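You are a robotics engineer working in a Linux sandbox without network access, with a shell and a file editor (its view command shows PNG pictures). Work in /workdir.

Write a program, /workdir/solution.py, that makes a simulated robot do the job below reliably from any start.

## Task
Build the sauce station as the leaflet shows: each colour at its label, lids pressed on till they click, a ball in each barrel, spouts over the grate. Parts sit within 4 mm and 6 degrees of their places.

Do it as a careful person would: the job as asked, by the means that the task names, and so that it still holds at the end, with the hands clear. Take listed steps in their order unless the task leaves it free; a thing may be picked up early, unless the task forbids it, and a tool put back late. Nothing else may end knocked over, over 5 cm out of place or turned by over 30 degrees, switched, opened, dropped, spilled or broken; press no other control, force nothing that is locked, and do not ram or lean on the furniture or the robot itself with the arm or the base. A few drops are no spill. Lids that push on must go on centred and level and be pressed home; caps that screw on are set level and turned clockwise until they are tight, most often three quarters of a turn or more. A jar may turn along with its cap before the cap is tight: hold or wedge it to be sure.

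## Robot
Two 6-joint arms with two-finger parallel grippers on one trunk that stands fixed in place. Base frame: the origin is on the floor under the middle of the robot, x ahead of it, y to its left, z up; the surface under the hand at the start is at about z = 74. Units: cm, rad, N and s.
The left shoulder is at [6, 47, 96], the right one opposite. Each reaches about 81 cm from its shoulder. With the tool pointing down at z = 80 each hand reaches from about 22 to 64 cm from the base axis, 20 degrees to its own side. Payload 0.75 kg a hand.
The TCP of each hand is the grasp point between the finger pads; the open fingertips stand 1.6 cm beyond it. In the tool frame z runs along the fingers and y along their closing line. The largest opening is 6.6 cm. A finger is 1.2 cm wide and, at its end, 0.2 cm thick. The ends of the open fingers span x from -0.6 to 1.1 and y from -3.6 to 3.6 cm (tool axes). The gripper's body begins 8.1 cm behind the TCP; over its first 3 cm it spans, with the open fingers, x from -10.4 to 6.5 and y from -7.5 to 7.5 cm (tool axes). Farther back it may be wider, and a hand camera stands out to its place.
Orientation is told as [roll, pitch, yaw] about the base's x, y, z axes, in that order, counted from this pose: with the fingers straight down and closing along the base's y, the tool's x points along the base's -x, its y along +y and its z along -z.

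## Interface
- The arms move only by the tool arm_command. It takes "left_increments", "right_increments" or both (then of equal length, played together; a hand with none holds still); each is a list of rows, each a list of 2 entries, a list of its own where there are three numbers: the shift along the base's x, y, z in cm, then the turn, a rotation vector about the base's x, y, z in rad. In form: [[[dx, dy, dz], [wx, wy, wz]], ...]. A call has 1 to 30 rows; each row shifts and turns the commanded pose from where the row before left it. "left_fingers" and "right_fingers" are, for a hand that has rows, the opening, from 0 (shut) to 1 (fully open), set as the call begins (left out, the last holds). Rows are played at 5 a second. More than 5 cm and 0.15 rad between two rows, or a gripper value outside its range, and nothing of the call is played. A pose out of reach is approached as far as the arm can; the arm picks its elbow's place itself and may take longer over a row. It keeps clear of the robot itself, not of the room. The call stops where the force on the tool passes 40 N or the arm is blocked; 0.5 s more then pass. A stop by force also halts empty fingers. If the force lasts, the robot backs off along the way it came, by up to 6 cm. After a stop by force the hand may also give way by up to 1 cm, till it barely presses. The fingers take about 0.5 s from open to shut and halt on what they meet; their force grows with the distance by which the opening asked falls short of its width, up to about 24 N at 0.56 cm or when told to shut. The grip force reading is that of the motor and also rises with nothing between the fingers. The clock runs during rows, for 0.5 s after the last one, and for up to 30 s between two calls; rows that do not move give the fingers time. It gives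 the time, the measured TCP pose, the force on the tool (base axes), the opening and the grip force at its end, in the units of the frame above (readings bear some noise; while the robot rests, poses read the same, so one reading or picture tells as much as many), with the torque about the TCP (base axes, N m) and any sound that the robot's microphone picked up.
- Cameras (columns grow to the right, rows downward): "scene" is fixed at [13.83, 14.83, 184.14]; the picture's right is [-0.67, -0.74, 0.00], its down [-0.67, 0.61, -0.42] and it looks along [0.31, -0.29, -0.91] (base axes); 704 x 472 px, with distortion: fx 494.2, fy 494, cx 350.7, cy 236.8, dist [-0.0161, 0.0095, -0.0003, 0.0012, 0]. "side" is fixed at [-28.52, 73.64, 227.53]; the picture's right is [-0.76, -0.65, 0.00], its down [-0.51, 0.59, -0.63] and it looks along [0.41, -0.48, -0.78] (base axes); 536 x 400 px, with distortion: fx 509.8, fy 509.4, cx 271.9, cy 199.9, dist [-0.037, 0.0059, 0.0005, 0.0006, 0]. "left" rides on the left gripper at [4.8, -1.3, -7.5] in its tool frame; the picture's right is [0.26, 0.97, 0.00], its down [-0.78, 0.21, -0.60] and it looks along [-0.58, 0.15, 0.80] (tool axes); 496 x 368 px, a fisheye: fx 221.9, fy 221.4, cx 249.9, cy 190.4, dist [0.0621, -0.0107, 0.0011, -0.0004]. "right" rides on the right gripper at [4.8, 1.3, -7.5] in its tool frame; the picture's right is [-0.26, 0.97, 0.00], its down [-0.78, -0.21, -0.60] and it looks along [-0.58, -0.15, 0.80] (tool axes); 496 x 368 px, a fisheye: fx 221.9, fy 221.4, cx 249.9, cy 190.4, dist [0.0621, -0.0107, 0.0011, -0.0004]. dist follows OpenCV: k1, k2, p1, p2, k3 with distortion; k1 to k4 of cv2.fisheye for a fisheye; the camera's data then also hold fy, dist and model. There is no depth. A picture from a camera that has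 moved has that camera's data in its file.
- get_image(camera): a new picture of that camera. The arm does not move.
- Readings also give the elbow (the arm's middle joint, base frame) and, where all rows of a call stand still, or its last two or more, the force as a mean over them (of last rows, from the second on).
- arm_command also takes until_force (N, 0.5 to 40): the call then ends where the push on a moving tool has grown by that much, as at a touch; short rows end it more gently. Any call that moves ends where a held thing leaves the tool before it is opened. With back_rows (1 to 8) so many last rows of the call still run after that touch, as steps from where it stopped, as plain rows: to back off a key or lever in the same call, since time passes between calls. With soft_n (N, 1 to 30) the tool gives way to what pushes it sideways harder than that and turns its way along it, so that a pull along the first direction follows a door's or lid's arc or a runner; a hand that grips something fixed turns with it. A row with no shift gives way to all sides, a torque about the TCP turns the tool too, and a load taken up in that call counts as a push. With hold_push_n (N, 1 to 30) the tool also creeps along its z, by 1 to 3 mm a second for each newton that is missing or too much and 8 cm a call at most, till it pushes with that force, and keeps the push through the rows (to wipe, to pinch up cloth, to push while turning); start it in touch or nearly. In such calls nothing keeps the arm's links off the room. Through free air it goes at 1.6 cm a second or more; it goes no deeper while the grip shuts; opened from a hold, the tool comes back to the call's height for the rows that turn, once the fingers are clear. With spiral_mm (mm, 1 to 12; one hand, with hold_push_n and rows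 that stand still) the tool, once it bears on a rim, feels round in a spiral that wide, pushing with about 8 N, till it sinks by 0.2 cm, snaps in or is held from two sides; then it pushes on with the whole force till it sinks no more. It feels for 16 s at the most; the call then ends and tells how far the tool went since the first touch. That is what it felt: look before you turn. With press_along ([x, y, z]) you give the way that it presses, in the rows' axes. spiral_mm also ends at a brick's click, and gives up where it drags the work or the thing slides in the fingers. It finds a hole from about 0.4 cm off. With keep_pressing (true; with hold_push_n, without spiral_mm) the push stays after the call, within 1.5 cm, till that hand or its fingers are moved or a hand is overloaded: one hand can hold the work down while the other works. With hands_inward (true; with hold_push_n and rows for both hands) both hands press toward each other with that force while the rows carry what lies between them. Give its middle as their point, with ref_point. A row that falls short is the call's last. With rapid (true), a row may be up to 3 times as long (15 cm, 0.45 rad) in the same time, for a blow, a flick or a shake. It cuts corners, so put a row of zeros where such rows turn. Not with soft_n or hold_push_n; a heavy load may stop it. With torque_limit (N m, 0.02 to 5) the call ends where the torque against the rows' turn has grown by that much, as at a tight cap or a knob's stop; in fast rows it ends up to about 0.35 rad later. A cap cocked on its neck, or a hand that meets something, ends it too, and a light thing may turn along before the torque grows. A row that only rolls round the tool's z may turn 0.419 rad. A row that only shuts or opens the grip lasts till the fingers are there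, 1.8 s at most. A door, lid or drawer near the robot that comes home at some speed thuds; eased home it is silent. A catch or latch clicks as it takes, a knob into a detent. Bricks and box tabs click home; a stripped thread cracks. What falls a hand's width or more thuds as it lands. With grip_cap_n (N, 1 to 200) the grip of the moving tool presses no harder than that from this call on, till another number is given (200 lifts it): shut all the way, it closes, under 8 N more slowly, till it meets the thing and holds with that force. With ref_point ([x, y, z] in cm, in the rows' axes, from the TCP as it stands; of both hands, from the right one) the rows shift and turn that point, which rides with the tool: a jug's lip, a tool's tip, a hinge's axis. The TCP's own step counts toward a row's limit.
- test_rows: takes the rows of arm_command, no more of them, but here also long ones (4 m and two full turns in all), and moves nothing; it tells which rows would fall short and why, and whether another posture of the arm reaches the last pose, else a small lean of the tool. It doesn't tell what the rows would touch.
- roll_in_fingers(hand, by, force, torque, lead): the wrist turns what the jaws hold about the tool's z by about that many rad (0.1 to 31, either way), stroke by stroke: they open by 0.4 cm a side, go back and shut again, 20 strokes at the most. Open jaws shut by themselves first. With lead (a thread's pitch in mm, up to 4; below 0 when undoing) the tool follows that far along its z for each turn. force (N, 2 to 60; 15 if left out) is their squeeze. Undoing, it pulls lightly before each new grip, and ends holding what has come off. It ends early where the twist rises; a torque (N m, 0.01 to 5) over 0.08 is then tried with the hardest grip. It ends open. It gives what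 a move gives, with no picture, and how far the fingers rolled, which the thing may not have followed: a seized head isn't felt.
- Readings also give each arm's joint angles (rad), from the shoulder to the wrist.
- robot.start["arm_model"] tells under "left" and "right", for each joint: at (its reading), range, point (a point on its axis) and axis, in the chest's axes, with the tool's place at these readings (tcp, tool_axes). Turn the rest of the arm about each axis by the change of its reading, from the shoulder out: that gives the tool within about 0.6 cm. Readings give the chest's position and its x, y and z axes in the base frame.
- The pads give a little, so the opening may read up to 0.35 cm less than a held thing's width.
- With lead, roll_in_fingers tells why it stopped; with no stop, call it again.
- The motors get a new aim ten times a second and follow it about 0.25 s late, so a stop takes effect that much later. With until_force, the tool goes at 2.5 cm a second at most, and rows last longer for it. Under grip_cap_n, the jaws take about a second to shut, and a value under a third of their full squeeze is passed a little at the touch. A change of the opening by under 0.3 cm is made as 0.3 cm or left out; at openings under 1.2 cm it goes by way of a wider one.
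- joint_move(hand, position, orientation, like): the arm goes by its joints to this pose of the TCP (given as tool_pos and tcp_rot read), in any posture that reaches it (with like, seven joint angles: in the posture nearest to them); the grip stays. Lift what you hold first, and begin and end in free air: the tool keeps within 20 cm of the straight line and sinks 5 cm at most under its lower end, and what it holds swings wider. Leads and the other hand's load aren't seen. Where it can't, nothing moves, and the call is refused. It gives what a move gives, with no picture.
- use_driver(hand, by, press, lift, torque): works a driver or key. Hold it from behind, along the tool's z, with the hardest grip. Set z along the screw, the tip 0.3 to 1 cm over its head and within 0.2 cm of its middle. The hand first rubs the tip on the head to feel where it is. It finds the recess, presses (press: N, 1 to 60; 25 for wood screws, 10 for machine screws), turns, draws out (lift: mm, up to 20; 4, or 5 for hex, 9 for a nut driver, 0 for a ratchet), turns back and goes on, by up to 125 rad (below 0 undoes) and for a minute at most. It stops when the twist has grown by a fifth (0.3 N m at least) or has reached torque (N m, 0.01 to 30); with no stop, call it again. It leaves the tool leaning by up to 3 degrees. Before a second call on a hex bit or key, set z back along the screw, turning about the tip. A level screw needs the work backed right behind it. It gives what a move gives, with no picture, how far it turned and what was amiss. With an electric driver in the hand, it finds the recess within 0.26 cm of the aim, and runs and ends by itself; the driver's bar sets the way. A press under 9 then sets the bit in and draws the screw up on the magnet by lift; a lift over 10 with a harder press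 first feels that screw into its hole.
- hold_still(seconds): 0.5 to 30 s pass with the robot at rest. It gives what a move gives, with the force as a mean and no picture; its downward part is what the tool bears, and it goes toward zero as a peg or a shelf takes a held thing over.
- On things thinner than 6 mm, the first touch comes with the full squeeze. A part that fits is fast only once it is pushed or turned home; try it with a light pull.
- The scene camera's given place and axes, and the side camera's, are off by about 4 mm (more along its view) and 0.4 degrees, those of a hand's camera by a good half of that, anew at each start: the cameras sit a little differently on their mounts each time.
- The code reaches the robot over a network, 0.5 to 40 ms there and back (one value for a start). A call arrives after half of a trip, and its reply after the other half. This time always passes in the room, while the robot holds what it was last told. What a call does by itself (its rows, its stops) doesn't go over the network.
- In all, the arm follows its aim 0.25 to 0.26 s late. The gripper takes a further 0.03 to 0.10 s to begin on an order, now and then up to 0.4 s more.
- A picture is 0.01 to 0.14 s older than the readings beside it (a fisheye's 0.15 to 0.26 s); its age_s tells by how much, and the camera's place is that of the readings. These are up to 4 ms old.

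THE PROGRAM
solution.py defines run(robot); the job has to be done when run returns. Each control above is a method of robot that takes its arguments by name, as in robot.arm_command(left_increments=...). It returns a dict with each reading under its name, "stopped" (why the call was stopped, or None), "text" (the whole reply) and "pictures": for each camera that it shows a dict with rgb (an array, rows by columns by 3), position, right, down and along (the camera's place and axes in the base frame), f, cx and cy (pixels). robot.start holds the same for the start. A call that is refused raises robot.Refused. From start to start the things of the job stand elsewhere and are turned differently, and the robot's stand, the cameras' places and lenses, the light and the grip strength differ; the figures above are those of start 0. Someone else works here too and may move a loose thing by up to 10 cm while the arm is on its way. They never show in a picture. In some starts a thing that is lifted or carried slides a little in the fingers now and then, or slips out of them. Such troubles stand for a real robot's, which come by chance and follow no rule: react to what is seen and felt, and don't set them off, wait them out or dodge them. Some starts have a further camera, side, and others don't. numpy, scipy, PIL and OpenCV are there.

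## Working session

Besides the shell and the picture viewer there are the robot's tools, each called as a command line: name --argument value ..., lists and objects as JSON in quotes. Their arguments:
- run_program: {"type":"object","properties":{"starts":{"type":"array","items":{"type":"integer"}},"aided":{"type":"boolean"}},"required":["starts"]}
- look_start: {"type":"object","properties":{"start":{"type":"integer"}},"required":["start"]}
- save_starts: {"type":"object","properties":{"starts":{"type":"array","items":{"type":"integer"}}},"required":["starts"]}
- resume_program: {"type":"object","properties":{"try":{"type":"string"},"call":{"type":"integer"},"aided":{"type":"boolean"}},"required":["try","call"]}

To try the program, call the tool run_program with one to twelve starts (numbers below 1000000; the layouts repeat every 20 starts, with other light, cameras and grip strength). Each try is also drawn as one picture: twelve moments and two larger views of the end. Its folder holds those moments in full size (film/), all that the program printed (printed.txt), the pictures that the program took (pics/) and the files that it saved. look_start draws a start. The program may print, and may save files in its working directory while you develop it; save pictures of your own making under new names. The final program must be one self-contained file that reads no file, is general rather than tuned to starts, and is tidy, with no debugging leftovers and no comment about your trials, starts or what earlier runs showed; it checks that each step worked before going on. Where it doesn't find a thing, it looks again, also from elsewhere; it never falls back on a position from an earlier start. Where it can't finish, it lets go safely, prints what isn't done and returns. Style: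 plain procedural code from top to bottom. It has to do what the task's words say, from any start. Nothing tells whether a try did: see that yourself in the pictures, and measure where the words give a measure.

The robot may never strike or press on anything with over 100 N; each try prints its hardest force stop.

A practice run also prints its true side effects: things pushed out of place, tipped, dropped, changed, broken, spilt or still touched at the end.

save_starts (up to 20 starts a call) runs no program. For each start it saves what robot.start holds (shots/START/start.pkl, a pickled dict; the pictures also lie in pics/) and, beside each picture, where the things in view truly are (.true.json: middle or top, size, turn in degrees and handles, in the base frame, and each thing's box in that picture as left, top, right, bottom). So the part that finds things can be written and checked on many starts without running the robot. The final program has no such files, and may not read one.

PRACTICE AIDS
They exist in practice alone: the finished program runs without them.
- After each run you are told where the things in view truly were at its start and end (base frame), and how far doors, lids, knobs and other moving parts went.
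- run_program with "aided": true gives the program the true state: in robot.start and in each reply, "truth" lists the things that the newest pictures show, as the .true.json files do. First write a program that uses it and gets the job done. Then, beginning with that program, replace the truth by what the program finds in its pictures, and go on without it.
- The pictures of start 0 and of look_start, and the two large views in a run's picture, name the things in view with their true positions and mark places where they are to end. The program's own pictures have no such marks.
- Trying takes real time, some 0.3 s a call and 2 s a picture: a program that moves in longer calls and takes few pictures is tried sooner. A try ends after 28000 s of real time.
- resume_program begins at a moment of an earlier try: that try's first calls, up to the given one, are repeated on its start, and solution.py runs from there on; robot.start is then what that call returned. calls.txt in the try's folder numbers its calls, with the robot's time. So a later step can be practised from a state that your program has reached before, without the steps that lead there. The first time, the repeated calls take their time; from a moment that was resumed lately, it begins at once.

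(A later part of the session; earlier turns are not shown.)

```bash
cd /workdir && cat src/f_search.py
```

```text
# ---------------------------------------------------------------- finding things

COLOURS = {"brown": (0.2, 0.1), "yellow": (0.13, 0.3), "red": (0.5, -0.03)}
STANDING = {"station": spread(0.4, 0, 0, 2), "jar tray": spread(0.4, 0, 0, 2), "pump tray": spread(0.4, 0, 0, 2),
            "grate": spread(0.3, 0.03, 0.1, 1.5), "jar": spread(0.3, 0.03, 0.2, 0), "lid": spread(0.3, 0.03, 0.3, 0),
            "barrel": spread(0.2, 0.03, 1.5, 0), "ball": spread(0.2, 0.05, 0, 0), "spring": spread(0.2, 0.04, 0.3, 15),
            "plunger": spread(0.2, 0.05, 2, 4)}
LEAST_MATCH = {"station": 0.4, "jar tray": 0.4, "pump tray": 0.35, "grate": 0.36, "jar": 0.42, "lid": 0.42,
               "barrel": 0.4, "ball": 0.28, "spring": 0.3, "plunger": 0.4}
# How a part that has fallen over may lie, flat or propped up: the slope of its axis and its turn about that axis.
LYING = {"jar": [(0, 0)], "barrel": [(0.063, 0), (0.42, 0)], "spring": [(0, 0), (0, np.pi)],
         "plunger": [(0.14, 0.165), (0.14, np.pi - 0.165), (0.5, 0.5), (0.5, np.pi - 0.5)]}
FURNITURE = ("station", "jar tray", "pump tray")
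YAW_STEPS = {"station": np.arange(0, 360, 8), "jar tray": np.arange(-120, -59, 5), "pump tray": np.arange(-120, -59, 5),
             "grate": np.arange(0, 180, 6), "plunger": np.arange(0, 360, 15), "spring": np.arange(0, 360, 90)}


def distance_to(kind, points):
    """How far points, given in a shape's frame, lie outside its solids."""
    distance = np.full(points.shape[:-1], 99.0)
    for low, high in SHAPES[kind]["boxes"]:
        out = np.maximum(low - points, points - high)
        distance = np.minimum(distance, np.linalg.norm(np.maximum(out, 0), axis=-1) + np.minimum(out.max(-1), 0))
    for x, y, r, low, high in SHAPES[kind]["cylinders"]:
        wide, tall = np.hypot(points[..., 0] - x, points[..., 1] - y) - r, np.maximum(low - points[..., 2], points[..., 2] - high)
        distance = np.minimum(distance, np.hypot(np.maximum(wide, 0), np.maximum(tall, 0)) + np.minimum(np.maximum(wide, tall), 0))
    return distance


def middle_of(kind):
    return SHAPES[kind]["edges"][:, :3].mean(0)


def lies(frame):
    return lean_of(frame) > 0.8


def resting_spread(kind, frame):
    """How well the pose of a thing that has just been found is known; of a lying part the x axis is about upright."""
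    return spread(0.4, 0.5, 5, 10 * (kind in YAW_STEPS)) * (0.2, 1, 1, 1, 0.4, 1) if lies(frame) else STANDING[kind]


def lying_poses(kind):
    """The poses of a part on its side, with its middle over the origin."""
    edges, poses = SHAPES[kind]["edges"], []
    for azimuth, (slope, roll) in product(AROUND, LYING.get(kind, [])):
        turn = spin(2, azimuth) @ spin(1, np.pi / 2 - slope) @ spin(2, roll)
        poses.append(pose((*-turn[:2] @ middle_of(kind), (edges[:, 6] - edges[:, :3] @ turn[2]).max()), turn))
    return poses


def ground(places):
    """The height of the table, tray or station under each place."""
    heights = np.zeros(len(places))
    for name, low, high, height in (
            ("jar tray", (-JAR_TRAY_X, JAR_TRAY_NEAR), (JAR_TRAY_X, JAR_TRAY_FAR), TRAY_FLOOR),
            ("pump tray", (PUMP_TRAY_LEFT, PUMP_TRAY_NEAR), (PUMP_TRAY_RIGHT, PUMP_TRAY_FAR), TRAY_FLOOR),
            ("station", (-APRON_X, APRON_FRONT), (APRON_X, BLOCK_FRONT), APRON_TOP),
            ("station", (-BLOCK_X, BLOCK_FRONT), (BLOCK_X, BLOCK_BACK), BLOCK_TOP)):
        local = apply(inverse(where(name)), np.c_[places[:, :2], heights])[:, :2]
        heights[((local > low) & (local < high)).all(1)] = height
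    return heights + where("table")[2, 3]


def resting_poses(name, centre, reach, step, fallen):
    """Poses in which a thing may stand round a place, or lie if it has fallen, clear of the other things."""
    kind = NODES[name]["kind"]
    grid = np.dstack(np.meshgrid(*[np.arange(-reach, reach + step, step)] * 2)).reshape(-1, 2)
    places = grid[np.linalg.norm(grid, axis=1) <= reach] + centre[:2]
    part = kind in GRIPS
    places = np.c_[places, ground(places) if part else np.full(len(places), where("table")[2, 3])]
    for other in things() if part else ():
        if other != name and NODES[other]["kind"] in GRIPS and NODES[other]["sure"]:
            middles = apply(inverse(where(other)), places + (0, 0, middle_of(kind)[2]))
            places = places[distance_to(NODES[other]["kind"], middles) > 0.5]
    poses = [flat_pose(0, 0, 0, yaw) for yaw in np.radians(YAW_STEPS.get(kind, [0]))] + (lying_poses(kind) if fallen else [])
    frames = np.repeat(poses, len(places), 0)
    frames[:, :3, 3] += np.tile(places, (len(poses), 1))
    return frames


def new_edges(view, name):
    """The fixed camera's view with only the edges that are new since this step began, or lie where a grip was tried."""
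    change, slope = (np.hypot(*np.linalg.norm(np.gradient(image, axis=(0, 1)), axis=3))
                     for image in (view["image"] - EARLIER["image"], view["image"]))
    kept = view["usable"] * ((change > 0.6 * slope) & (change > 3 * np.median(change)))
    for frame in TRIED:
        local = inverse(where(view["camera"])) @ frame
        pixels = project(view, apply(local, outline(NODES[name]["kind"], inverse(local)[:3, 3])[0]))
        cv2.polylines(kept, pixels.astype(np.int32)[:, None], True, 1, 5)
    return unexplained(dict(view, kept=kept), name)


def rate_poses(view, name, frames, blur):
    """For many poses of a thing in the base frame: how much of its edges the picture shows."""
    camera = where(view["camera"])
    eyes = np.einsum("nji,nj->ni", frames[:, :3, :3], camera[:3, 3] - frames[:, :3, 3])
    _, sides = np.unique(np.round(unit(eyes) * 5) @ (1, 20, 400), return_inverse=True)
    scores = np.zeros(len(frames))
    for side in range(sides.max() + 1):
        eye = eyes[sides == side].mean(0)
        points, tangents, _ = own_outline(name, eye)
        if NODES[name]["kind"] == "barrel":
            # Seen from the side its rims crowd together, and count for less.
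            tangents = tangents * np.where(tangents[:, 2:] != 0, 1, np.clip(1.8 * abs(unit(eye - (0, 0, FLANGE_LOW))[2]), 0.3, 1))
        skip = 1 + len(points) // 90
        scores[sides == side] = rate(layer(view, name), points[::skip], tangents[::skip] * skip, inverse(camera) @ frames[sides == side], blur)
    return np.where((frames[:, :3, 3] - camera[:3, 3]) @ camera[:3, 2] < 3, -1, scores)


def second_opinion(view, name, frames):
    """What the fixed camera's new edges add to a hand camera's match of a dropped part in these poses."""
    if name not in CHANGES or view["camera"] == "scene camera":
        return np.zeros(len(frames))
    return rate_poses(CHANGES[name], name, frames, 2.5) - 0.15


def discount(frames):
    """What counts against poses that are propped up, or in which a grip has already been tried."""
    tries = sum((np.linalg.norm(frames[..., :3, 3] - tried[:3, 3], axis=-1) < 2) & (frames[..., :3, 2] @ tried[:3, 2] > 0.9) for tried in TRIED)
    return 0.08 * (tries + (abs(frames[..., 2, 2] - 0.5) < 0.22))


def scan(view, name, frames, blur, count):
    """The most promising of many poses, at least a little apart."""
    scores, best = rate_poses(view, name, frames, blur) + second_opinion(view, name, frames) - discount(frames), []
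    while len(best) < count and scores.max() > 0.05:
        best.append(frames[scores.argmax()])
        scores[(np.linalg.norm(frames[:, :3, 3] - best[-1][:3, 3], axis=1) < 1.3)
               & (np.einsum("nij,ij->n", frames[:, :3, :3], best[-1][:3, :3]) > 2.7)] = -1
    return best


def match(view, name, share=0.3):
    """How well the picture shows a thing where it is believed to be; None if less than this share of it could show."""
    edges = visible_edges(view, [name]).get(name)
    frame = relative(view, name)[0]
    if edges is None or len(edges[0]) < share * min(200, len(own_outline(name, inverse(frame)[:3, 3])[0])):
        return None
    return float(rate(layer(view, name), *edges[:2], frame[None], 1.3)[0] + second_opinion(view, name, where(name)[None])[0])


def slotted(view):
    """Whether the grate's slots show; its outline alone is much like that of the empty recess."""
    along = np.arange(-11.5, 11.5, 0.1)
    points = apply(where("grate"), np.c_[along, 0 * along, np.full(len(along), GRATE_TOP)])
    seen = in_sight(view, points, np.full(len(points), "grate"))
    if seen.sum() < 60:
        return False
    grey = sample(view["image"], project(view, apply(inverse(where(view["camera"])), points[seen]))[None])[0].mean(1)
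    waves = np.convolve(np.diff(grey) * np.exp(2j * np.pi * along[seen][1:]), np.ones(30) / 30, "valid")
    note("slots", np.median(abs(waves)))  #dev
    return np.median(abs(waves)) > 1.5


def pale_disc(view, name):
    """Whether a loose ball's place shows a pale spot whose hue differs from all round it."""
    middle, hues = apply(relative(view, name)[0], (0, 0, BALL_R)), layer(view, name)["image"]
    rim = ring(view["f"] * BALL_R / np.linalg.norm(middle), 0, 16)[None, :, :2]
    inside, outside = (project(view, middle) + share * rim for share in (0.55, 1.6))
    own = sample(hues, inside)[0].mean(0)
    return (np.percentile(np.linalg.norm(sample(hues, outside)[0] - own, axis=1), 25) > 14 and np.linalg.norm(own) < 110
            and sample(view["image"], inside).mean() > 0.88 * np.median(sample(view["image"], outside).mean(2)))


def flanged(view, name):
    """Whether a lying barrel has its flange at the end where it is believed to be; only a near picture can deny it."""
    frame = relative(view, name)[0]
    points, tangents, _ = own_outline(name, inverse(frame)[:3, 3])
    rim, shifts = np.hypot(*points[:, :2].T) > FLANGE_R - 0.1, product((-0.3, 0, 0.3), (-0.3, 0, 0.3), np.arange(-1, 1.01, 0.1))
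    score = rate(view, points[rim], tangents[rim], np.array([frame @ pose(shift) for shift in shifts]), 1.3).max()
    if np.linalg.norm(apply(frame, (0, 0, FLANGE_LOW))) < 19: note("flange", np.linalg.norm(apply(frame, (0, 0, FLANGE_LOW))), score)  #dev
    return np.linalg.norm(apply(frame, (0, 0, FLANGE_LOW))) > 19 or score > 0.25


def genuine(view, name):
    """A further test for the parts that their outline alone does not give away."""
    kind = NODES[name]["kind"]
    if kind == "barrel" and lies(where(name)):
        return flanged(view, name)
    return slotted(view) if kind == "grate" else pale_disc(view, name) if kind == "ball" else True


def shows(view, name, margin=0.0):
    return (match(view, name) or 0) > LEAST_MATCH[NODES[name]["kind"]] + margin and genuine(view, name)


def swing(name, degrees):
    """Allows for a turn of a held part about the place where it is held."""
    node = NODES[name]
    turns = np.eye(3)[:3 if node["kind"] in YAW_STEPS else 0 if node["kind"] == "ball" else 2]
    steps = np.c_[np.cross((0, 0, grip_of(name)[0]), turns), turns] * np.radians(degrees)
    FILTER["cov"][node["at"], node["at"]] += steps.T @ steps


def slip(name, share):
    """Allows that a held part has slid between the fingers and turned about their closing line."""
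    node = NODES[name]
    across, closing, along = node["pose"][:3, :3]
    steps = share * np.array([np.r_[0.4 * across, 0, 0, 0], np.r_[0.5 * along, 0, 0, 0],
                              0.14 * np.r_[np.cross((0, 0, grip_of(name)[0]), closing), closing]])
    FILTER["cov"][node["at"], node["at"]] += steps.T @ steps


def unsettle(name, share=1.0):
    """Allows that a thing has been pushed."""
    if name in FURNITURE:
        loosen(name, share * spread(1.0, 0, 0, 4))
    elif NODES[name]["parent"] in HANDS:
        loosen(name, share * spread(0.1, 0.1, 0, 7 * (NODES[name]["kind"] in YAW_STEPS)))
        swing(name, share * 2)
        slip(name, share)
    else:
        loosen(name, share * spread(0.35, 0.45, 0, 0))
        swing(name, share * 7)


def turn_to_fit(view, name):
    """Tries every turn of a standing spring or plunger about its own axis."""
    frame, yaws = relative(view, name)[0], np.radians(np.arange(0, 360, 3))
    edges = visible_edges(view, [name]).get(name)
    if edges is None:
        return False
    points, tangents, groups = edges
    keep = groups >= (6 if NODES[name]["kind"] == "plunger" else 0)
    if keep.sum() < 20:
        return False
    scores = rate(view, points[keep], tangents[keep], np.array([frame @ flat_pose(0, 0, 0, yaw) for yaw in yaws]), 1.5)
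    if scores.max() < max(scores[[-1, 0, 1]].max() + 0.15, 0.35):
        return False
    note("turned", name, np.degrees(yaws[scores.argmax()]), scores[0], scores.max())  #dev
    put(name, NODES[name]["parent"], NODES[name]["pose"] @ flat_pose(0, 0, 0, yaws[scores.argmax()]),
        resting_spread(NODES[name]["kind"], where(name)))
    return True


def photograph(robot, camera):
    return prepare(robot.get_image(camera=camera)["pictures"][camera], camera)


def look(robot, camera):
    """Takes a picture and fits it; a tray, the station or a held part that does not fit is sought more widely."""
    view = photograph(robot, camera)
    for name in FURNITURE:
        unsettle(name, 0.02)
    before, view["report"] = snapshot(), observe(view)
    eye = where(view["camera"])[:3, 3]
    near = [name for name in FURNITURE if np.linalg.norm(apply(where(name), middle_of(name)) - eye) < 36]
    near += [name for name in in_hand() if NODES[name]["kind"] != "ball" and (
        NODES[name]["parent"] == camera or NODES[name]["kind"] != "spring" and np.linalg.norm(where(name)[:3, 3] - eye) < 30)]
    scores = {name: match(view, name) for name in near}
    astray = [name for name, score in scores.items() if score is not None and score < LEAST_MATCH[NODES[name]["kind"]]]
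    if astray:
        plain = snapshot()
        restore(before)
        for name in astray:
            unsettle(name)
        report = observe(view)
        gain = sum((match(view, name) or 0) - score for name, score in scores.items() if score is not None)
        note("astray", camera, {name: round(scores[name], 2) for name in astray}, gain)  #dev
        if gain > 0.12 and any(shows(view, name) for name in astray):
            view["report"] = report
        else:
            restore(plain)
    note_hues(view)
    return view


def unexplained(view, name):
    """The view without the edges that the other things account for."""
    kept = view["kept"].copy()
    known = [other for other in things() if other != name and (NODES[other]["sure"] or other in FURNITURE)]
    for other, (points, tangents, _) in visible_edges(view, known).items():
        ends = [project(view, apply(relative(view, other)[0], points + side * tangents)) for side in (-0.5, 0.5)]
        cv2.polylines(kept, np.stack(ends, 1).round().astype(np.int32), False, 0, 2)
    return with_edges(dict(view, kept=kept), view["image"])


def has_room(name):
    """Whether a thing keeps out of the parts that are known to be where they are believed, and a spring out of the sockets."""
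    solids = SHAPES[NODES[name]["kind"]]["cylinders"].reshape(-1, 5) if name not in FURNITURE else np.zeros((0, 5))
    core = apply(where(name), np.c_[solids[:, :2], solids[:, 3:].mean(1)])
    others = [other for other in things() if other != name and NODES[other]["kind"] in GRIPS and NODES[other]["sure"]]
    return all((distance_to(NODES[other]["kind"], apply(inverse(where(other)), core)) > 0.5 * solids[:, 2]).all()
               for other in others + ["pump tray"] * (NODES[name]["kind"] == "spring"))


def search(view, name, centre, reach, least, fallen=False):
    """Looks for a thing round a place, and moves it there in the filter if it is found."""
    node, kind = NODES[name], NODES[name]["kind"]
    before = dict(node)
    view = unexplained(view, name) if kind in LYING else view
    scale = view["f"] / np.linalg.norm(where(view["camera"])[:3, 3] - centre)
    step = max(0.45, 4.0 / scale) * (1 if kind in GRIPS else 1.5)
    frames = resting_poses(name, centre, reach, step, fallen)
    results = [(match(view, name) or 0, where(name))] if node["sure"] and fallen else []
    node.update(parent=None, lost=False)
    for frame in scan(view, name, frames, 2.5 if step * scale < 6 else 4, 24 if fallen else 10):
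        node["pose"] = frame
        sigma = resting_spread(kind, frame) * [step / 0.5, step / 0.5, 1, 1, 1, 2]
        for blurs in ((2.5, 2.5, 1.5), (1.5, 1.3)):
            edges = visible_edges(view, [name]).get(name)
            if edges:
                change = best_step(layer(view, name), *edges[:2], relative(view, name)[0], np.diag(sigma ** 2), blurs)
                node["pose"] = node["pose"] @ nudges(change[None])[0]
            sigma = sigma / 2
        results.append(((match(view, name, 0.55) or 0) * genuine(view, name) * has_room(name), node["pose"]))
    node.update(before)
    score, frame = max(results, default=(0, None), key=lambda result: (
        result[0] > least,
        result[0] - discount(result[1]) - (0.02 if kind in GRIPS and not fallen else 0.005) * np.linalg.norm(result[1][:3, 3] - centre)))
    note("search", name, view["camera"], np.array(sorted([r[0] for r in results])[::-1][:4]), None if frame is None else frame[:3, 3])  #dev
    if score > least:
        if kind == "grate" and frame[:3, 0] @ where(name)[:3, 0] < 0:
            frame = frame @ flat_pose(0, 0, 0, np.pi)
        if name not in TAKEN_FROM:
            HUES.pop(name, None)
        put(name, "table", inverse(where("table")) @ frame, resting_spread(kind, frame))
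        node["sure"] = True
    return score > least


def is_loose(name):
    """Whether a thing is a part that is neither held nor built in."""
    return NODES[name]["kind"] in GRIPS and not any(rides_on(name, carrier) for carrier in HANDS + ("station",))


def review(view):
    """Checks the loose parts that a near picture should show, and looks round for those of which it shows nothing."""
    eye, missing, changed = where(view["camera"])[:3, 3], [], []
    for name in filter(is_loose, things()):
        if np.linalg.norm(where(name)[:3, 3] - eye) < 45 and match(view, name) is not None:
            if NODES[name]["kind"] in ("spring", "plunger") and turn_to_fit(view, name):
                changed.append(name)
            if shows(view, name):
                NODES[name]["sure"] = True
            elif (match(view, name) or 0) < (0.17 if NODES[name]["sure"] else 0.3):
                note("missing", name, match(view, name))  #dev
                NODES[name]["sure"] = False
                missing.append(name)
    changed += [name for name in missing if search(view, name, where(name)[:3, 3], 12, LEAST_MATCH[NODES[name]["kind"]] + 0.1)]
    if changed:
        view["report"].update(observe(view, sorted(set(changed))))
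        note_hues(view)


def hue(view, name, points):
    """Redness and yellowness of those points of a thing that show; None if too few do."""
    points = apply(where(name), points)
    points = points[in_sight(view, points, np.full(len(points), name))]
    if len(points) < 5:
        return None
    red, green, blue = np.median(sample(view["rgb"], project(view, apply(inverse(where(view["camera"])), points))[None])[0], 0)
    return np.array([red - green, green - blue]) / (red + green + blue + 15)


def note_hues(view):
    """Collects the colours of the jars, lids, plungers and labels that the picture shows."""
    for name, (found, _) in view["report"].items():
        kind, eye = NODES[name]["kind"], inverse(relative(view, name)[0])[:3, 3]
        spots = {}
        if kind == "jar":
            spots[name] = [(*(JAR_R * spin(2, angle) @ unit(eye * (1, 1, 0)))[:2], z) for angle in (-0.6, 0, 0.6) for z in (7, 7.7, 8.4, 9.1)]
        elif kind in ("lid", "plunger"):
            spots[name] = ring(2.05, LID_TOP, 16)[:, :3] if kind == "lid" else ring(0.9, HEAD_TOP, 12)[:, :3]
        elif kind == "station" and unit(eye)[1] < -0.25:
            spots = {f"label {i}": [((i - 1) * HOLE_PITCH + x, BLOCK_FRONT, z) for x in np.linspace(-2.6, 2.6, 6) for z in (4.1, 5.4)]
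                     for i in range(3)}
        for key, points in spots.items():
            seen = hue(view, name, points) if found > 0.55 and name not in TAKEN_FROM else None
            if seen is not None:
                HUES.setdefault(key, []).append(seen)


def by_colour(kind):
    """Which of three things has which colour, with allowance for the cameras' cast."""
    def misfit(names):
        off = np.array([np.median(HUES[name], 0) - hue for name, hue in zip(names, COLOURS.values()) if name in HUES])
        return ((off - 0.7 * off.mean(0)) ** 2).sum() if len(off) else 0
    return dict(zip(COLOURS, min(permutations(f"{kind} {i}" for i in range(3)), key=misfit)))


def lay_out_kit():
    """The first guess for each part is the place that its tray has for it."""
    for i, side in enumerate((-1, 0, 1)):
        for kind, tray, x, y, lift in (
                ("ball", "jar tray", side * SEAT_PITCH, 0, 0.07), ("lid", "jar tray", side * 8.7, 8.8, 0), ("jar", "jar tray", side * 8.7, 19, 0),
                ("spring", "pump tray", 0.3 + side * 6.4, -7.5, 0), ("barrel", "pump tray", side * SOCKET_PITCH, 0, 0),
                ("plunger", "pump tray", side * SOCKET_PITCH, ROD_SOCKET_Y, 0)):
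            put(f"{kind} {i}", tray, flat_pose(x, y, TRAY_FLOOR + lift), STANDING[kind], kind)
    put("grate", "pump tray", flat_pose(13.9, 3, TRAY_FLOOR, np.pi / 2), STANDING["grate"], "grate")
```

```bash
cd /workdir && cat src/e_motion.py src/c_state.py
```

```text
# ---------------------------------------------------------------- moving

# A joint rests off its aim by: a bias, a share of its load, and friction that grows with the load.
LAG_GUESS = 1e-3 * np.array([[0, 0, 2.3, 0], [3, 2.8, 7, 1.7], [1, 1.3, 3, 1.2], [0, 0, 2.3, 0], [0, 2, 2.5, 0], [0, 0, 2.3, 0]])
LAG_DOUBT = 1e-3 * np.array([[2, 0, 2, 0], [5, 1, 4, 0.6], [4, 1, 3, 0.8], [3, 8, 2, 3], [3, 5, 2, 2], [3, 8, 2, 3]])
STIFFNESS = np.array([150.0, 270.0, 300.0, 85.0, 140.0, 13.0])


class Mishap(Exception):
    """A step did not go as planned."""


def expect(condition, trouble):
    if not condition:
        raise Mishap(trouble)


def joint_torques(hand, joints, point, force):
    """What a force at a point of the hand does to each joint, in N m."""
    _, points, axes = forward(hand, joints)
    return np.cross(axes, point - points) @ force / 100


def lag_terms(hand, joints, way):
    tool, points, axes = forward(hand, joints)
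    load = np.zeros(6)
    for joint_count, weight, middle in ((2, 8, (points[1] + 2 * points[2]) / 3), (3, 7, (points[2] + points[3]) / 2),
                                        (6, 8, apply(tool, (-1, 0, -12)))):
        load[:joint_count] -= weight / 100 * np.cross(axes, middle - points)[:joint_count, 2]
    return np.c_[np.ones(6), load, -way, -way * abs(load)]


def expected_lag(hand, joints, way):
    return (lag_terms(hand, joints, way) * ARMS[hand]["lag"]).sum(1)


def learn_lag(hand, way, distance):
    arm = ARMS[hand]
    arm["lag cov"][:, 0, 0] += (3e-4 + 1e-4 * min(distance, 20)) ** 2
    terms = lag_terms(hand, arm["joints"], way)
    for j in np.nonzero(way)[0]:
        link = arm["lag cov"][j] @ terms[j]
        gain = link / (terms[j] @ link + 4e-3 ** 2)
        surprise = arm["joints"][j] - arm["aim"][j] - terms[j] @ arm["lag"][j]
        arm["lag"][j] += gain * np.clip(surprise, -0.015, 0.015)
        arm["lag cov"][j] -= np.outer(gain, link)


def joints_for(hand, tool):
    """The readings at which the tool truly has this pose; None where the arm cannot work."""
    joints = backward(hand, tool @ inverse(NODES[hand]["pose"]))
    if joints is None:
        return None
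    joints = joints - NODES[hand + " joints"]["pose"]
    return joints if (joints > JOINT_LOW).all() and (joints < JOINT_HIGH).all() else None


def posture(hand, tool):
    joints = joints_for(hand, tool)
    expect(joints is not None, "a pose is out of reach")
    return joints


def straight_path(hand, start, goal, step):
    """Joint angles along a straight line of the tool."""
    shift, turn = goal[:3, 3] - start[:3, 3], turn_between(start, goal)
    count = int(np.ceil(max(np.linalg.norm(shift), 30 * np.linalg.norm(turn), 1e-6) / step))
    return [posture(hand, pose(start[:3, 3] + part * shift, Rotation.from_rotvec(part * turn).as_matrix() @ start[:3, :3]))
            for part in np.arange(1, count + 1) / count]


def swing_path(start, goal, step=3.0):
    """Joint angles on a straight line of the joints, eased at both ends."""
    count = 1 + int(np.linalg.norm((goal - start) * [60, 50, 40, 25, 25, 25]) * 1.3 / step)
    parts = np.arange(1, count + 1) / count
    return [start + (goal - start) * (part - 0.8 * np.sin(2 * np.pi * part) / (2 * np.pi)) for part in parts]


def sync(robot, hand):
    """Gives the arm a known aim where it stands, from which later rows are counted."""
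    arm = ARMS[hand]
    arm["aim"] = arm["joints"] - expected_lag(hand, arm["joints"], np.zeros(6))
    tool = forward(hand, arm["aim"])[0]
    try:
        take_readings(robot.joint_move(hand=hand, position=tool[:3, 3].tolist(),
                                       orientation=Rotation.from_matrix(tool[:3, :3] @ TOOL_DOWN).as_euler("xyz").tolist(),
                                       like=np.insert(arm["aim"] * JOINT_SIGNS[hand], 2, 0).tolist()))
    except robot.Refused:
        note("sync refused")  #dev
        arm["aim"] = arm["joints"]
    renew_slack(hand, 20)


def play(robot, hand, aims, width=None, rest=2):
    """Sends the joints' aims as rows of the tool."""
    arm, rows = ARMS[hand], []
    last = forward(hand, arm["aim"])[0]
    for aim in aims:
        tool = forward(hand, aim)[0]
        shift, turn = tool[:3, 3] - last[:3, 3], turn_between(last, tool)
        count = 1 + int(max(np.linalg.norm(shift) / 4.9, np.linalg.norm(turn) / 0.145))
        rows += [[(shift / count).tolist(), (turn / count).tolist()]] * count
        last, arm["aim"] = tool, aim
    rows += [[[0, 0, 0], [0, 0, 0]]] * rest
    fingers = {} if width is None else {hand + "_fingers": float(np.clip(width / FULL_WIDTH, 0, 1))}
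    for first in range(0, len(rows), 30):
        reply = robot.arm_command(**{hand + "_increments": rows[first:first + 30]}, **fingers)
        take_readings(reply)
        if reply["stopped"]:
            for each in HANDS:
                sync(robot, each)
            raise Mishap(reply["stopped"])


def follow(robot, hand, path, width=None, free=True):
    """Leads the joints along a path, each aim set off by the lag that is expected there."""
    arm = ARMS[hand]
    before, last, way, aims = arm["joints"], arm["joints"], np.zeros(6), []
    lag = arm["joints"] - arm["aim"]
    for joints in path:
        moving = abs(joints - last) > 4e-4
        way, last = np.where(moving, np.sign(joints - last), way), np.where(moving, joints, last)
        aims.append(joints - np.where(way != 0, expected_lag(hand, joints, way), lag))
    play(robot, hand, aims, width)
    distance = 40 * np.linalg.norm(arm["joints"] - before)
    renew_slack(hand, distance)
    if free:
        steps = np.diff([before] + list(path), axis=0)
        last_run = (steps * np.cumprod((steps * way > -1e-5)[::-1], axis=0)[::-1]).sum(0)
        learn_lag(hand, way * (abs(last_run + arm["joints"] - path[-1]) > 1e-3) * ((last_run + arm["joints"] - path[-1]) * way > 0), distance)


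def glide(robot, hand, goal, step=1.5, width=None, free=True):
    follow(robot, hand, straight_path(hand, where(hand), goal, step), width, free)


def settle(robot, hand, goal, point, across, upright=0.3):
    """Brings a point that rides with the tool to where the goal puts it; the joints with little friction do the last of it."""
    for _ in range(5):
        spot, joints = apply(where(hand), point), ARMS[hand]["joints"]
        miss = apply(goal, point) - spot
        if np.hypot(*miss[:2]) > 0.45 or abs(miss[2]) > upright or np.linalg.norm(turn_between(where(hand), goal)) > 0.03:
            glide(robot, hand, goal, 0.6)
        elif np.hypot(*miss[:2]) > across:
            _, points, axes = forward(hand, joints)
            moves = np.cross(axes, spot - points)[:, :2] * np.array([[1], [0], [0], [1], [1], [0]])
            follow(robot, hand, [joints + moves @ np.linalg.solve(moves.T @ moves + 4 * np.eye(2), miss[:2])])
        else:
            return


# ---------------------------------------------------------------- what is known, and how well

NODES = {}
FILTER = {"cov": np.zeros((0, 0))}
ARMS = {}
HUES = {}
HEARD = []
BUILT, TAKEN_FROM = {}, {}
EARLIER, CHANGES, TRIED = {}, {}, []
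JOINT_ERROR = np.radians([0.5, 0.6, 0.8, 1.5, 2.0, 4.0])
HAND_SLACK = np.array([0.08, 0.08, 0.08, 0.005, 0.005, 0.005])


def spread(across, along, lean, yaw):
    """Standard deviations of a pose in its own axes; the angles are given in degrees."""
    return np.array([across, across, along, *np.radians([lean, lean, yaw])])


def put(name, parent, local, sigma, kind=None):
    """Sets a node's pose in its parent's frame and forgets what was known of it."""
    if name not in NODES:
        size = len(FILTER["cov"])
        NODES[name] = {"at": slice(size, size + 6), "kind": kind}
        FILTER["cov"] = np.pad(FILTER["cov"], (0, 6))
    node = NODES[name]
    node.update(parent=parent, pose=local, lost=False, sure=False)
    FILTER["cov"][node["at"], :] = FILTER["cov"][:, node["at"]] = 0
    loosen(name, sigma)


def loosen(name, sigma):
    at = NODES[name]["at"]
    FILTER["cov"][at, at] += np.diag(np.square(sigma))


def locate(name):
    """A node's pose in the base frame, and the matrix from the filter's errors to its twist."""
    node = NODES[name]
    if node["parent"]:
        frame, twist = locate(node["parent"])
    else:
        frame, twist = np.eye(4), np.zeros((6, len(FILTER["cov"])))
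    if name in HANDS:
        frame, points, axes = forward(name, ARMS[name]["joints"] + NODES[name + " joints"]["pose"])
        twist[:, NODES[name + " joints"]["at"]] = np.c_[np.cross(points, axes), axes].T
    frame = frame @ node["pose"]
    turn = frame[:3, :3]
    twist[:, node["at"]] = np.block([[turn, np.cross(frame[:3, 3], turn.T).T], [np.zeros((3, 3)), turn]])
    return frame, twist


def where(name):
    return locate(name)[0]


def rides_on(name, carrier):
    return name is not None and (name == carrier or rides_on(NODES[name]["parent"], carrier))


def correct(step):
    for node in NODES.values():
        part = step[node["at"]]
        if node["pose"].ndim == 1:
            node["pose"] = node["pose"] + part
        elif part.any():
            node["pose"] = node["pose"] @ nudges(part[None])[0]


def snapshot():
    return {name: dict(node) for name, node in NODES.items()}, FILTER["cov"].copy()


def restore(state):
    for name, node in state[0].items():
        NODES[name].update(node)
    FILTER["cov"] = state[1].copy()


def renew_slack(hand, distance):
    """What the joints' offsets leave unexplained changes as the hand moves."""
    keep, node = np.exp(-(distance + 0.3) / 20), NODES[hand]
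    error = np.r_[node["pose"][:3, 3], turn_between(np.eye(4), node["pose"])]
    node["pose"] = nudges(keep * error[None])[0]
    FILTER["cov"][node["at"], :] *= keep
    FILTER["cov"][:, node["at"]] *= keep
    loosen(hand, np.sqrt(1 - keep ** 2) * HAND_SLACK)


def camera_pose(picture):
    axes = np.array([picture["right"], picture["down"], picture["along"]], float).T
    return pose(picture["position"], Rotation.from_matrix(axes).as_matrix())


def take_readings(reply):
    HEARD.extend((reply.get("heard") or "").replace(",", " ").split())
    for hand in HANDS:
        ARMS[hand].update(joints=np.array(reply[hand + "_joint angles"])[[0, 1, 3, 4, 5, 6]] * JOINT_SIGNS[hand],
                          width=reply[hand + "_gripper_width"], force=np.array(reply[hand + "_force"]))


def begin(start):
    for store in (NODES, HUES, BUILT, TAKEN_FROM, EARLIER, CHANGES, TRIED):
        store.clear()
    FILTER["cov"] = np.zeros((0, 0))
    for hand in HANDS:
        ARMS[hand] = {"lag": LAG_GUESS.copy(), "lag cov": np.array([np.diag(row ** 2) for row in LAG_DOUBT])}
    take_readings(start)
    put("table", None, flat_pose(0, 0, TABLE_Z), spread(0, 0.2, 0, 0))
    put("scene camera", None, camera_pose(start["pictures"]["scene"]), spread(0.55, 1.0, 0.5, 0.5))
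    for hand in HANDS:
        read = pose(start[hand + "_tool_pos"], Rotation.from_euler("xyz", start[hand + "_tcp_rot"]).as_matrix() @ TOOL_DOWN)
        put(hand + " joints", None, np.zeros(6), JOINT_ERROR)
        put(hand, None, np.eye(4), HAND_SLACK, "fingers")
        put(hand + " camera", hand, inverse(read) @ camera_pose(start["pictures"][hand]), spread(0.25, 0.3, 0.3, 0.3))
```

```bash
cd /workdir && ls runs | tail -30 | tr '\n' ' '; echo; grep -h "turned" runs/02[0-2]*/notes.txt runs/019*/notes.txt runs/018*/notes.txt 2>/dev/null | grep plunger | awk '{print $0}' | head -90
```

```text
018_start142 018_start147 018_start153 018_start159 018_start165 018_start170 019_start141 019_start143 019_start146 019_start148 019_start151 019_start156 020_start161 020_start163 020_start166 020_start171 021_start172 021_start174 021_start177 021_start178 021_start182 021_start184 022_start160 022_start162 022_start164 022_start167 022_start168 022_start169 022_start173 022_start175 
[453] turned plunger 1 180. 0.44 0.76
[671] turned plunger 0 225. 0.3 0.46
[691] turned plunger 0 132. -0.04 0.64
[691] turned plunger 1 177. 0.02 0.5
[525] turned plunger 2 300. 0.02 0.59
[375] turned plunger 1 351. 0.28 0.56
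[756] turned plunger 0 141. 0.36 0.69
[759] turned plunger 0 231. 0.28 0.53
[759] turned plunger 2 123. 0.36 0.54
[761] turned plunger 2 228. -0.07 0.52
[792] turned plunger 2 105. 0.37 0.77
[527] turned plunger 2 354. 0.22 0.58
[564] turned plunger 2 354. 0.25 0.55
[378] turned plunger 0 348. 0.21 0.55
[658] turned plunger 0 189. 0.26 0.55
[763] turned plunger 1 231. 0.29 0.62
[775] turned plunger 1 120. -0.01 0.75
[494] turned plunger 1 174. 0.55 0.7
[559] turned plunger 1 189. -0.15 0.64
[730] turned plunger 1 351. 0.53 0.69
[770] turned plunger 1 6. 0.12 0.44
[331] turned plunger 0 354. 0.32 0.75
[794] turned plunger 0 90. 0.41 0.68
[808] turned plunger 0 285. 0.22 0.48
[818] turned plunger 0 93. 0.41 0.8
[820] turned plunger 0 312. 0.16 0.47
[334] turned plunger 2 351. 0.34 0.56
[395] turned plunger 0 348. 0.31 0.75
[797] turned plunger 1 9. 0.13 0.68
[797] turned plunger 2 12. 0.19 0.66
[816] turned plunger 0 96. -0.04 0.49
[816] turned plunger 1 216. 0.19 0.51
[878] turned plunger 0 198. 0.06 0.49
[885] turned plunger 1 246. 0.25 0.82
[717] turned plunger 2 90. 0.04 0.4
```

```bash
cd /workdir && cat src/a_geometry.py src/b_shapes.py
```

```text
"""Builds the sauce station: grate, jars, lids, barrels, balls, springs and plungers.

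One Kalman filter holds the arms' errors, the cameras' places and the poses of all things; it is
fed by fitting the things' edges in the pictures. Lengths are in cm, angles in rad unless said.
"""
from contextlib import suppress
from itertools import permutations, product

import cv2
import numpy as np
from scipy.spatial.distance import cdist
from scipy.spatial.transform import Rotation

HANDS = ("left", "right")
OTHER = {"left": "right", "right": "left"}
TABLE_Z = 74.0
RANDOM = np.random.default_rng(0)


# ---------------------------------------------------------------- poses

def spin(axis, angle):
    c, s = np.cos(angle), np.sin(angle)
    i, j = (axis + 1) % 3, (axis + 2) % 3
    turn = np.eye(3)
    turn[i, i], turn[i, j], turn[j, i], turn[j, j] = c, -s, s, c
    return turn


def pose(place=(0, 0, 0), turn=np.eye(3)):
    out = np.eye(4)
    out[:3, :3], out[:3, 3] = turn, place
    return out


def flat_pose(x, y, z=0.0, yaw=0.0):
    return pose((x, y, z), spin(2, yaw))


def inverse(frame):
    return pose(-frame[:3, :3].T @ frame[:3, 3], frame[:3, :3].T)


def apply(frame, points):
    return np.asarray(points, float) @ frame[:3, :3].T + frame[:3, 3]


def shifted(frame, shift):
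    return pose(frame[:3, 3] + shift, frame[:3, :3])


def nudges(steps):
    """Poses for rows of [shift, rotation vector]."""
    out = np.tile(np.eye(4), (len(steps), 1, 1))
    out[:, :3, :3], out[:, :3, 3] = Rotation.from_rotvec(steps[:, 3:]).as_matrix(), steps[:, :3]
    return out


def turn_between(start, end):
    return Rotation.from_matrix(end[:3, :3] @ start[:3, :3].T).as_rotvec()


def unit(vectors):
    return vectors / (np.linalg.norm(vectors, axis=-1, keepdims=True) + 1e-12)


def wrap(angle):
    return (angle + np.pi) % (2 * np.pi) - np.pi


def yaw_of(frame):
    return np.arctan2(frame[1, 0], frame[0, 0])


def lean_of(frame):
    return np.arccos(np.clip(frame[2, 2], -1, 1))


# ---------------------------------------------------------------- the arms' kinematics and bodies

SHOULDER = {"left": np.array([6.0, 47.0, 96.0]), "right": np.array([6.0, -47.0, 96.0])}
JOINT_SIGNS = {"left": np.array([-1, 1, 1, -1, 1, -1]), "right": np.ones(6)}
JOINT_AXES = (2, 1, 1, 2, 1, 2)
UPPER_ARM, FOREARM, TOOL_LENGTH = np.array([6.0, 0.0, 30.0]), 30.0, 19.97
LINKS = np.array([(0, 0, 0), UPPER_ARM, (0, 0, FOREARM), (0, 0, 0), (0, 0, 0), (0, 0, TOOL_LENGTH)])
ELBOW_STRAIGHT = np.arctan2(UPPER_ARM[0], UPPER_ARM[2])
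JOINT_LOW = np.array([-2.0, -1.5, ELBOW_STRAIGHT + 0.3, -2.8, 0.2, -2.8])
JOINT_HIGH = np.array([2.0, 1.17, 2.9, 2.8, 2.1, 2.8])
TOOL_DOWN = np.diag([-1.0, 1.0, -1.0])
FULL_WIDTH, FINGERTIP = 6.6, 1.6


def forward(hand, joints):
    """The tool's pose, and a point on each joint's axis and that axis."""
    place, turn, points, axes = SHOULDER[hand], np.eye(3), [], []
    for angle, axis, link in zip(joints, JOINT_AXES, LINKS):
        points.append(place)
        axes.append(turn[:, axis])
        turn = turn @ spin(axis, angle)
        place = place + turn @ link
    return pose(place, turn), np.array(points), np.array(axes)


def backward(hand, tool):
    """Joint angles for a tool pose, elbow up and wrist bent down; None out of reach."""
    wrist = tool[:3, 3] - TOOL_LENGTH * tool[:3, 2] - SHOULDER[hand]
    upper = np.linalg.norm(UPPER_ARM)
    cosine = (wrist @ wrist - upper ** 2 - FOREARM ** 2) / (2 * upper * FOREARM)
    if abs(cosine) > 1:
        return None
    bend, waist = np.arccos(cosine), np.arctan2(wrist[1], wrist[0])
    shoulder = (np.arctan2(np.hypot(*wrist[:2]), wrist[2]) - ELBOW_STRAIGHT
                - np.arctan2(FOREARM * np.sin(bend), upper + FOREARM * cosine))
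    elbow = bend + ELBOW_STRAIGHT
    rest = (spin(2, waist) @ spin(1, shoulder + elbow)).T @ tool[:3, :3]
    return np.array([waist, shoulder, elbow, np.arctan2(rest[1, 2], rest[0, 2]),
                     lean_of(rest), np.arctan2(rest[2, 1], -rest[2, 0])])


def tool_turn(azimuth, tilt, roll=0.0):
    """The fingers point down, tilted towards the azimuth; the hand's camera is then underneath."""
    return spin(2, azimuth) @ spin(0, roll) @ spin(1, -tilt) @ TOOL_DOWN


def bearing(hand, point):
    return np.arctan2(point[1] - SHOULDER[hand][1], point[0] - SHOULDER[hand][0])


def hand_balls(hand, width):
    """The gripper as rows of [x, y, z, radius] in the tool frame."""
    balls = [(middle + x * half, side * (width / 2 + y), z, size) for side in (-1, 1) for x in (-1, 0, 1)
             for z, middle, half, y, size in ((1.4, 0.33, 0.33, 0.17, 0.2), (0.95, 0.3, 0.4, 0.28, 0.28), (0.35, 0.25, 0.45, 0.45, 0.4),
                                              (-0.45, 0.2, 0.55, 0.7, 0.55), (-1.5, 0.1, 0.7, 0.95, 0.75), (-2.8, 0, 1.0, 1.4, 1.1),
                                              (-4.3, 0, 1.2, 1.9, 1.5), (-6.2, 0, 1.2, 2.0, 1.6))]
    balls += [(x, y, -8.6, 1.5) for x in (-1.3, 1.3) for y in np.linspace(-6.4, 6.4, 7)]
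    balls += [(5.4, -1.3 if hand == "left" else 1.3, -8.2, 1.4), (3.8, 0, -10, 1.3), (0, 0, -12, 4), (0, 0, -16, 4)]
    balls += [(x, y, -11.5, 2.6) for x in (-5.5, -9) for y in (-1.3, 1.3)]
    return np.array(balls)


def arm_balls(hand, joints):
    _, points, _ = forward(hand, joints)
    middles = np.r_[np.linspace(points[1], points[2], 7), np.linspace(points[2], points[3], 9)]
    return np.c_[middles, np.full(len(middles), 3.8)]


# ---------------------------------------------------------------- the kit's shapes

# Each part has its origin at its foot and z along its axis; the station's front is its -y.
BLOCK_X, BLOCK_FRONT, BLOCK_BACK, BLOCK_FOOT, BLOCK_TOP = 13.52, -1.1, 7.64, 0.23, 6.56
HOLE_PITCH, HOLE_Y, HOLE_R, HOLE_MOUTH, HOLE_FLOOR = 8.6, 3.13, 2.87, 2.92, 1.2
APRON_X, APRON_FRONT, APRON_TOP = 13.47, -7.6, 1.56
RECESS_X, RECESS_FRONT, RECESS_BACK, RECESS_FLOOR = 12.2, -7.19, -1.81, 1.33
LABEL_X, LABEL_LOW, LABEL_HIGH = 3.47, 3.51, 6.02
JAR_R, JAR_BORE, JAR_TOP = 2.75, 2.44, 9.9
LID_R, LID_HOLE, LID_PLUG, LID_RIM, LID_TOP = 2.86, 1.25, 2.35, 0.6, 1.56
TUBE_R, NECK_R, FLANGE_R, FLANGE_LOW, FLANGE_HIGH, BARREL_TOP = 1.19, 1.2, 1.8, 9.81, 10.19, 11.98
BORE_R, BORE_MOUTH, BORE_CHAMFER = 0.86, 0.94, 0.12
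BALL_R, BALL_SEAT, TUBE_TIP_R, ROD_TIP_R = 0.75, 2.0, 1.08, 0.68
COIL_R, WIRE_R, COIL_LOW, COIL_HIGH, SPRING_TOP = 1.53, 0.12, 0.26, 4.1, 4.42
ROD_R, HEAD_R, HEAD_LOW, HEAD_TOP, CROWN_R, CROWN_LOW = 0.77, 1.79, 7.6, 9.57, 1.51, 9.17
SPOUT_R, SPOUT_Z, SPOUT_BEND, BEND_Z, SPOUT_END, SPOUT_END_Z = 0.43, 8.56, 6.6, 8.2, 7.63, 6.75
GRATE_X, GRATE_Y, GRATE_TOP, PLATE_X, PLATE_Y = 12.06, 2.47, 1.66, 11.68, 2.15
TRAY_FLOOR, RIM_TOP, TRAY_TOP = 0.4, 0.95, 1.09
JAR_TRAY_X, JAR_TRAY_NEAR, JAR_TRAY_FAR, SEAT_PITCH = 13.32, -4.89, 24.04, 7.0
PUMP_TRAY_LEFT, PUMP_TRAY_RIGHT, PUMP_TRAY_NEAR, PUMP_TRAY_FAR = -9.38, 17.25, -11.88, 17.88
SOCKET_PITCH, SOCKET_TOP, BARREL_SOCKET_R, ROD_SOCKET_R, ROD_SOCKET_Y = 6.6, 3.85, 1.67, 1.26, 13.82
TIP_BACK, TIP_FRONT, TIP_THICK, PAD_BACK, PAD_GAP, EDGE_FRONT, EDGE_THICK = -0.13, 0.83, 0.23, -1.26, 0.32, 1.46, 1.57


def curve(points, radius=0.0):
    """One edge; with a radius, the two outlines of a tube round it."""
    points = np.asarray(points, float)
    rows = np.c_[(points[1:] + points[:-1]) / 2, np.diff(points, axis=0), np.full(len(points) - 1, radius)]
    return np.r_[rows, rows * [1, 1, 1, -1, -1, -1, 1]] if radius else rows


def line(start, end, count, radius=0.0):
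    return curve(np.linspace(start, end, count + 1), radius)


def ring(r, z, count, x=0.0, y=0.0, radius=0.0):
    angles, r = np.linspace(0, 2 * np.pi, count + 1), r / np.cos(np.pi / count)
    return curve(np.c_[x + r * np.cos(angles), y + r * np.sin(angles), np.full(count + 1, z)], radius)


def wall(r, low, high, count, x=0.0, y=0.0):
    return line((x, y, low), (x, y, high), count, r)


def rectangle(left, right, near, far, z, corner, counts):
    return ([line((left + corner, y, z), (right - corner, y, z), counts[0]) for y in (near, far)]
            + [line((x, near + corner, z), (x, far - corner, z), counts[1]) for x in (left, right)])


def shape(edges, boxes=(), cylinders=(), mouths=()):
    """Edges to look for; solids as (low, high) and (x, y, r, low, high); their openings as (x, y, r, z)."""
    return {"edges": np.vstack(edges), "group": np.repeat(np.arange(len(edges)), [len(edge) for edge in edges]),
            "boxes": np.array(boxes, float), "cylinders": np.array(cylinders, float), "mouths": mouths}


def station_shape():
    holes = (-HOLE_PITCH, 0, HOLE_PITCH)
    edges = rectangle(-BLOCK_X, BLOCK_X, BLOCK_FRONT, BLOCK_BACK, BLOCK_TOP, 0.5, (36, 14))
    edges += [ring(r, z, 44, x, HOLE_Y) for x in holes for r, z in ((HOLE_MOUTH, BLOCK_TOP), (HOLE_R, HOLE_FLOOR))]
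    edges += rectangle(-RECESS_X, RECESS_X, RECESS_FRONT, RECESS_BACK, APRON_TOP, 0.2, (24, 8))
    edges += [line((-APRON_X, APRON_FRONT, z), (APRON_X, APRON_FRONT, z), 24) for z in (BLOCK_FOOT, APRON_TOP)]
    edges += [line((-BLOCK_X, BLOCK_BACK, BLOCK_FOOT), (BLOCK_X, BLOCK_BACK, BLOCK_FOOT), 24)]
    for side in (-1, 1):
        edges += [line((side * APRON_X, APRON_FRONT, APRON_TOP), (side * APRON_X, BLOCK_FRONT, APRON_TOP), 10),
                  line((side * BLOCK_X, APRON_FRONT, BLOCK_FOOT), (side * BLOCK_X, BLOCK_BACK, BLOCK_FOOT), 16)]
    for x in holes:
        edges += [line((x - LABEL_X, BLOCK_FRONT, z), (x + LABEL_X, BLOCK_FRONT, z), 8) for z in (LABEL_LOW, LABEL_HIGH)]
        edges += [line((end, BLOCK_FRONT, LABEL_LOW), (end, BLOCK_FRONT, LABEL_HIGH), 4) for end in (x - LABEL_X, x + LABEL_X)]
    return shape(edges, [((-BLOCK_X, BLOCK_FRONT, 0), (BLOCK_X, BLOCK_BACK, BLOCK_TOP)),
                         ((-APRON_X, APRON_FRONT, 0), (APRON_X, BLOCK_FRONT, APRON_TOP))],
                 mouths=[(x, HOLE_Y, HOLE_MOUTH, BLOCK_TOP) for x in holes])


def jar_tray_shape():
    rims = [((x - 0.2, JAR_TRAY_NEAR, 0), (x + 0.2, JAR_TRAY_FAR, RIM_TOP)) for x in (0.3 - JAR_TRAY_X, JAR_TRAY_X - 0.3)]
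    rims += [((-JAR_TRAY_X, y - 0.2, 0), (JAR_TRAY_X, y + 0.2, RIM_TOP)) for y in (JAR_TRAY_NEAR + 0.3, JAR_TRAY_FAR - 0.3)]
    return shape(rectangle(-JAR_TRAY_X, JAR_TRAY_X, JAR_TRAY_NEAR, JAR_TRAY_FAR, TRAY_TOP, 1.2, (30, 30)), rims)


def pump_tray_shape():
    sockets = [(x, y, r, 0, SOCKET_TOP) for x in (-SOCKET_PITCH, 0, SOCKET_PITCH)
               for y, r in ((0, BARREL_SOCKET_R), (ROD_SOCKET_Y, ROD_SOCKET_R))]
    edges = rectangle(PUMP_TRAY_LEFT, PUMP_TRAY_RIGHT, PUMP_TRAY_NEAR, PUMP_TRAY_FAR, TRAY_TOP, 1.2, (30, 30))
    for x, y, r, _, top in sockets:
        edges += [ring(r, top, 18, x, y), ring(r, TRAY_FLOOR, 18, x, y), wall(r, TRAY_FLOOR + 0.2, top - 0.2, 5, x, y)]
    return shape(edges, cylinders=sockets)


def spring_shape():
    turns = np.linspace(0, 7, 155)
    heights = np.interp(turns, (0, 1, 6, 7), (WIRE_R, COIL_LOW, COIL_HIGH, SPRING_TOP - WIRE_R))
    wire = np.c_[COIL_R * np.cos(2 * np.pi * turns), COIL_R * np.sin(2 * np.pi * turns), heights]
    return shape([curve(wire[first:first + 23], WIRE_R) for first in range(0, 154, 22)],
                 cylinders=[(0, 0, COIL_R + WIRE_R, 0, SPRING_TOP)], mouths=[(0, 0, COIL_R - WIRE_R, SPRING_TOP)])


def fingers_shape():
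    """The outline of the fully open fingers as their own camera sees it."""
    edges = []
    for side in (-1, 1):
        back, front, pad, edge = ((x, side * (FULL_WIDTH / 2 + y), z) for x, y, z in (
            (TIP_BACK, 0, FINGERTIP), (TIP_FRONT, 0, FINGERTIP), (PAD_BACK, PAD_GAP, -1.5), (EDGE_FRONT, EDGE_THICK, -1.5)))
        edges += [line(back, front, 6), line(back, pad, 14), line(np.add(front, (0, side * TIP_THICK, 0)), edge, 14)]
    return shape(edges)


def make_shapes():
    return {
        "station": station_shape(),
        "jar tray": jar_tray_shape(),
        "pump tray": pump_tray_shape(),
        "fingers": fingers_shape(),
        "grate": shape(rectangle(-GRATE_X, GRATE_X, -GRATE_Y, GRATE_Y, GRATE_TOP, 0.3, (30, 10))
                       + rectangle(-GRATE_X, GRATE_X, -GRATE_Y, GRATE_Y, 0, 0.3, (30, 10))
                       + rectangle(-PLATE_X, PLATE_X, -PLATE_Y, PLATE_Y, GRATE_TOP, 0.1, (30, 10)),
                       [((-GRATE_X, -GRATE_Y, 0), (GRATE_X, GRATE_Y, GRATE_TOP))]),
        "jar": shape([ring(JAR_R, JAR_TOP, 40), ring(JAR_BORE, JAR_TOP, 30), ring(JAR_R, 0, 40), wall(JAR_R, 0.2, JAR_TOP - 0.2, 22)],
                     cylinders=[(0, 0, JAR_R, 0, JAR_TOP)]),
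        "lid": shape([ring(LID_R, LID_TOP, 44), ring(LID_HOLE, LID_TOP, 26), ring(LID_R, LID_RIM, 44), ring(LID_PLUG, 0, 30)],
                     cylinders=[(0, 0, LID_R, LID_RIM, LID_TOP), (0, 0, LID_PLUG, 0, LID_RIM)], mouths=[(0, 0, LID_HOLE, LID_TOP)]),
        "barrel": shape([ring(NECK_R, BARREL_TOP, 22), ring(BORE_MOUTH, BARREL_TOP, 20),
                         ring(BORE_R, BARREL_TOP - BORE_CHAMFER, 20), ring(FLANGE_R, FLANGE_HIGH, 28),
                         ring(FLANGE_R, FLANGE_LOW, 28), ring(TUBE_TIP_R, 0, 20), wall(TUBE_R, 0.4, FLANGE_LOW, 24),
                         wall(NECK_R, FLANGE_HIGH + 0.1, BARREL_TOP - 0.1, 5)],
                        cylinders=[(0, 0, TUBE_TIP_R, 0, 0.3), (0, 0, TUBE_R, 0.3, FLANGE_LOW), (0, 0, FLANGE_R, FLANGE_LOW, FLANGE_HIGH),
                                   (0, 0, NECK_R, FLANGE_HIGH, BARREL_TOP)], mouths=[(0, 0, BORE_MOUTH, BARREL_TOP)]),
        "ball": shape([ring(BALL_R, 0, 20) + [0, 0, BALL_R, 0, 0, 0, 0]], cylinders=[(0, 0, 0.8 * BALL_R, 0.2 * BALL_R, 1.8 * BALL_R)]),
        "spring": spring_shape(),
        "plunger": shape([ring(CROWN_R, HEAD_TOP, 28), ring(HEAD_R, CROWN_LOW, 28), ring(HEAD_R, HEAD_LOW, 28), ring(ROD_TIP_R, 0, 16),
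                          wall(HEAD_R, HEAD_LOW + 0.1, CROWN_LOW - 0.1, 4), wall(ROD_R, 0.5, HEAD_LOW, 20),
                          line((0, -HEAD_R - 0.1, SPOUT_Z), (0, -SPOUT_BEND, BEND_Z), 14, SPOUT_R),
                          line((0, -SPOUT_BEND, BEND_Z), (0, -SPOUT_END, SPOUT_END_Z), 5, SPOUT_R)],
                         [((-0.3, -SPOUT_BEND, SPOUT_Z - 0.3), (0.3, 0, BEND_Z + 0.3)),
                          ((-0.2, -SPOUT_END, SPOUT_END_Z), (0.2, 0.3 - SPOUT_END, SPOUT_END_Z + 0.4))],
                         [(0, 0, ROD_TIP_R, 0, 0.4), (0, 0, ROD_R, 0.4, HEAD_LOW), (0, 0, HEAD_R, HEAD_LOW, CROWN_LOW),
                          (0, 0, CROWN_R, CROWN_LOW, HEAD_TOP)]),
    }


SHAPES = make_shapes()
```

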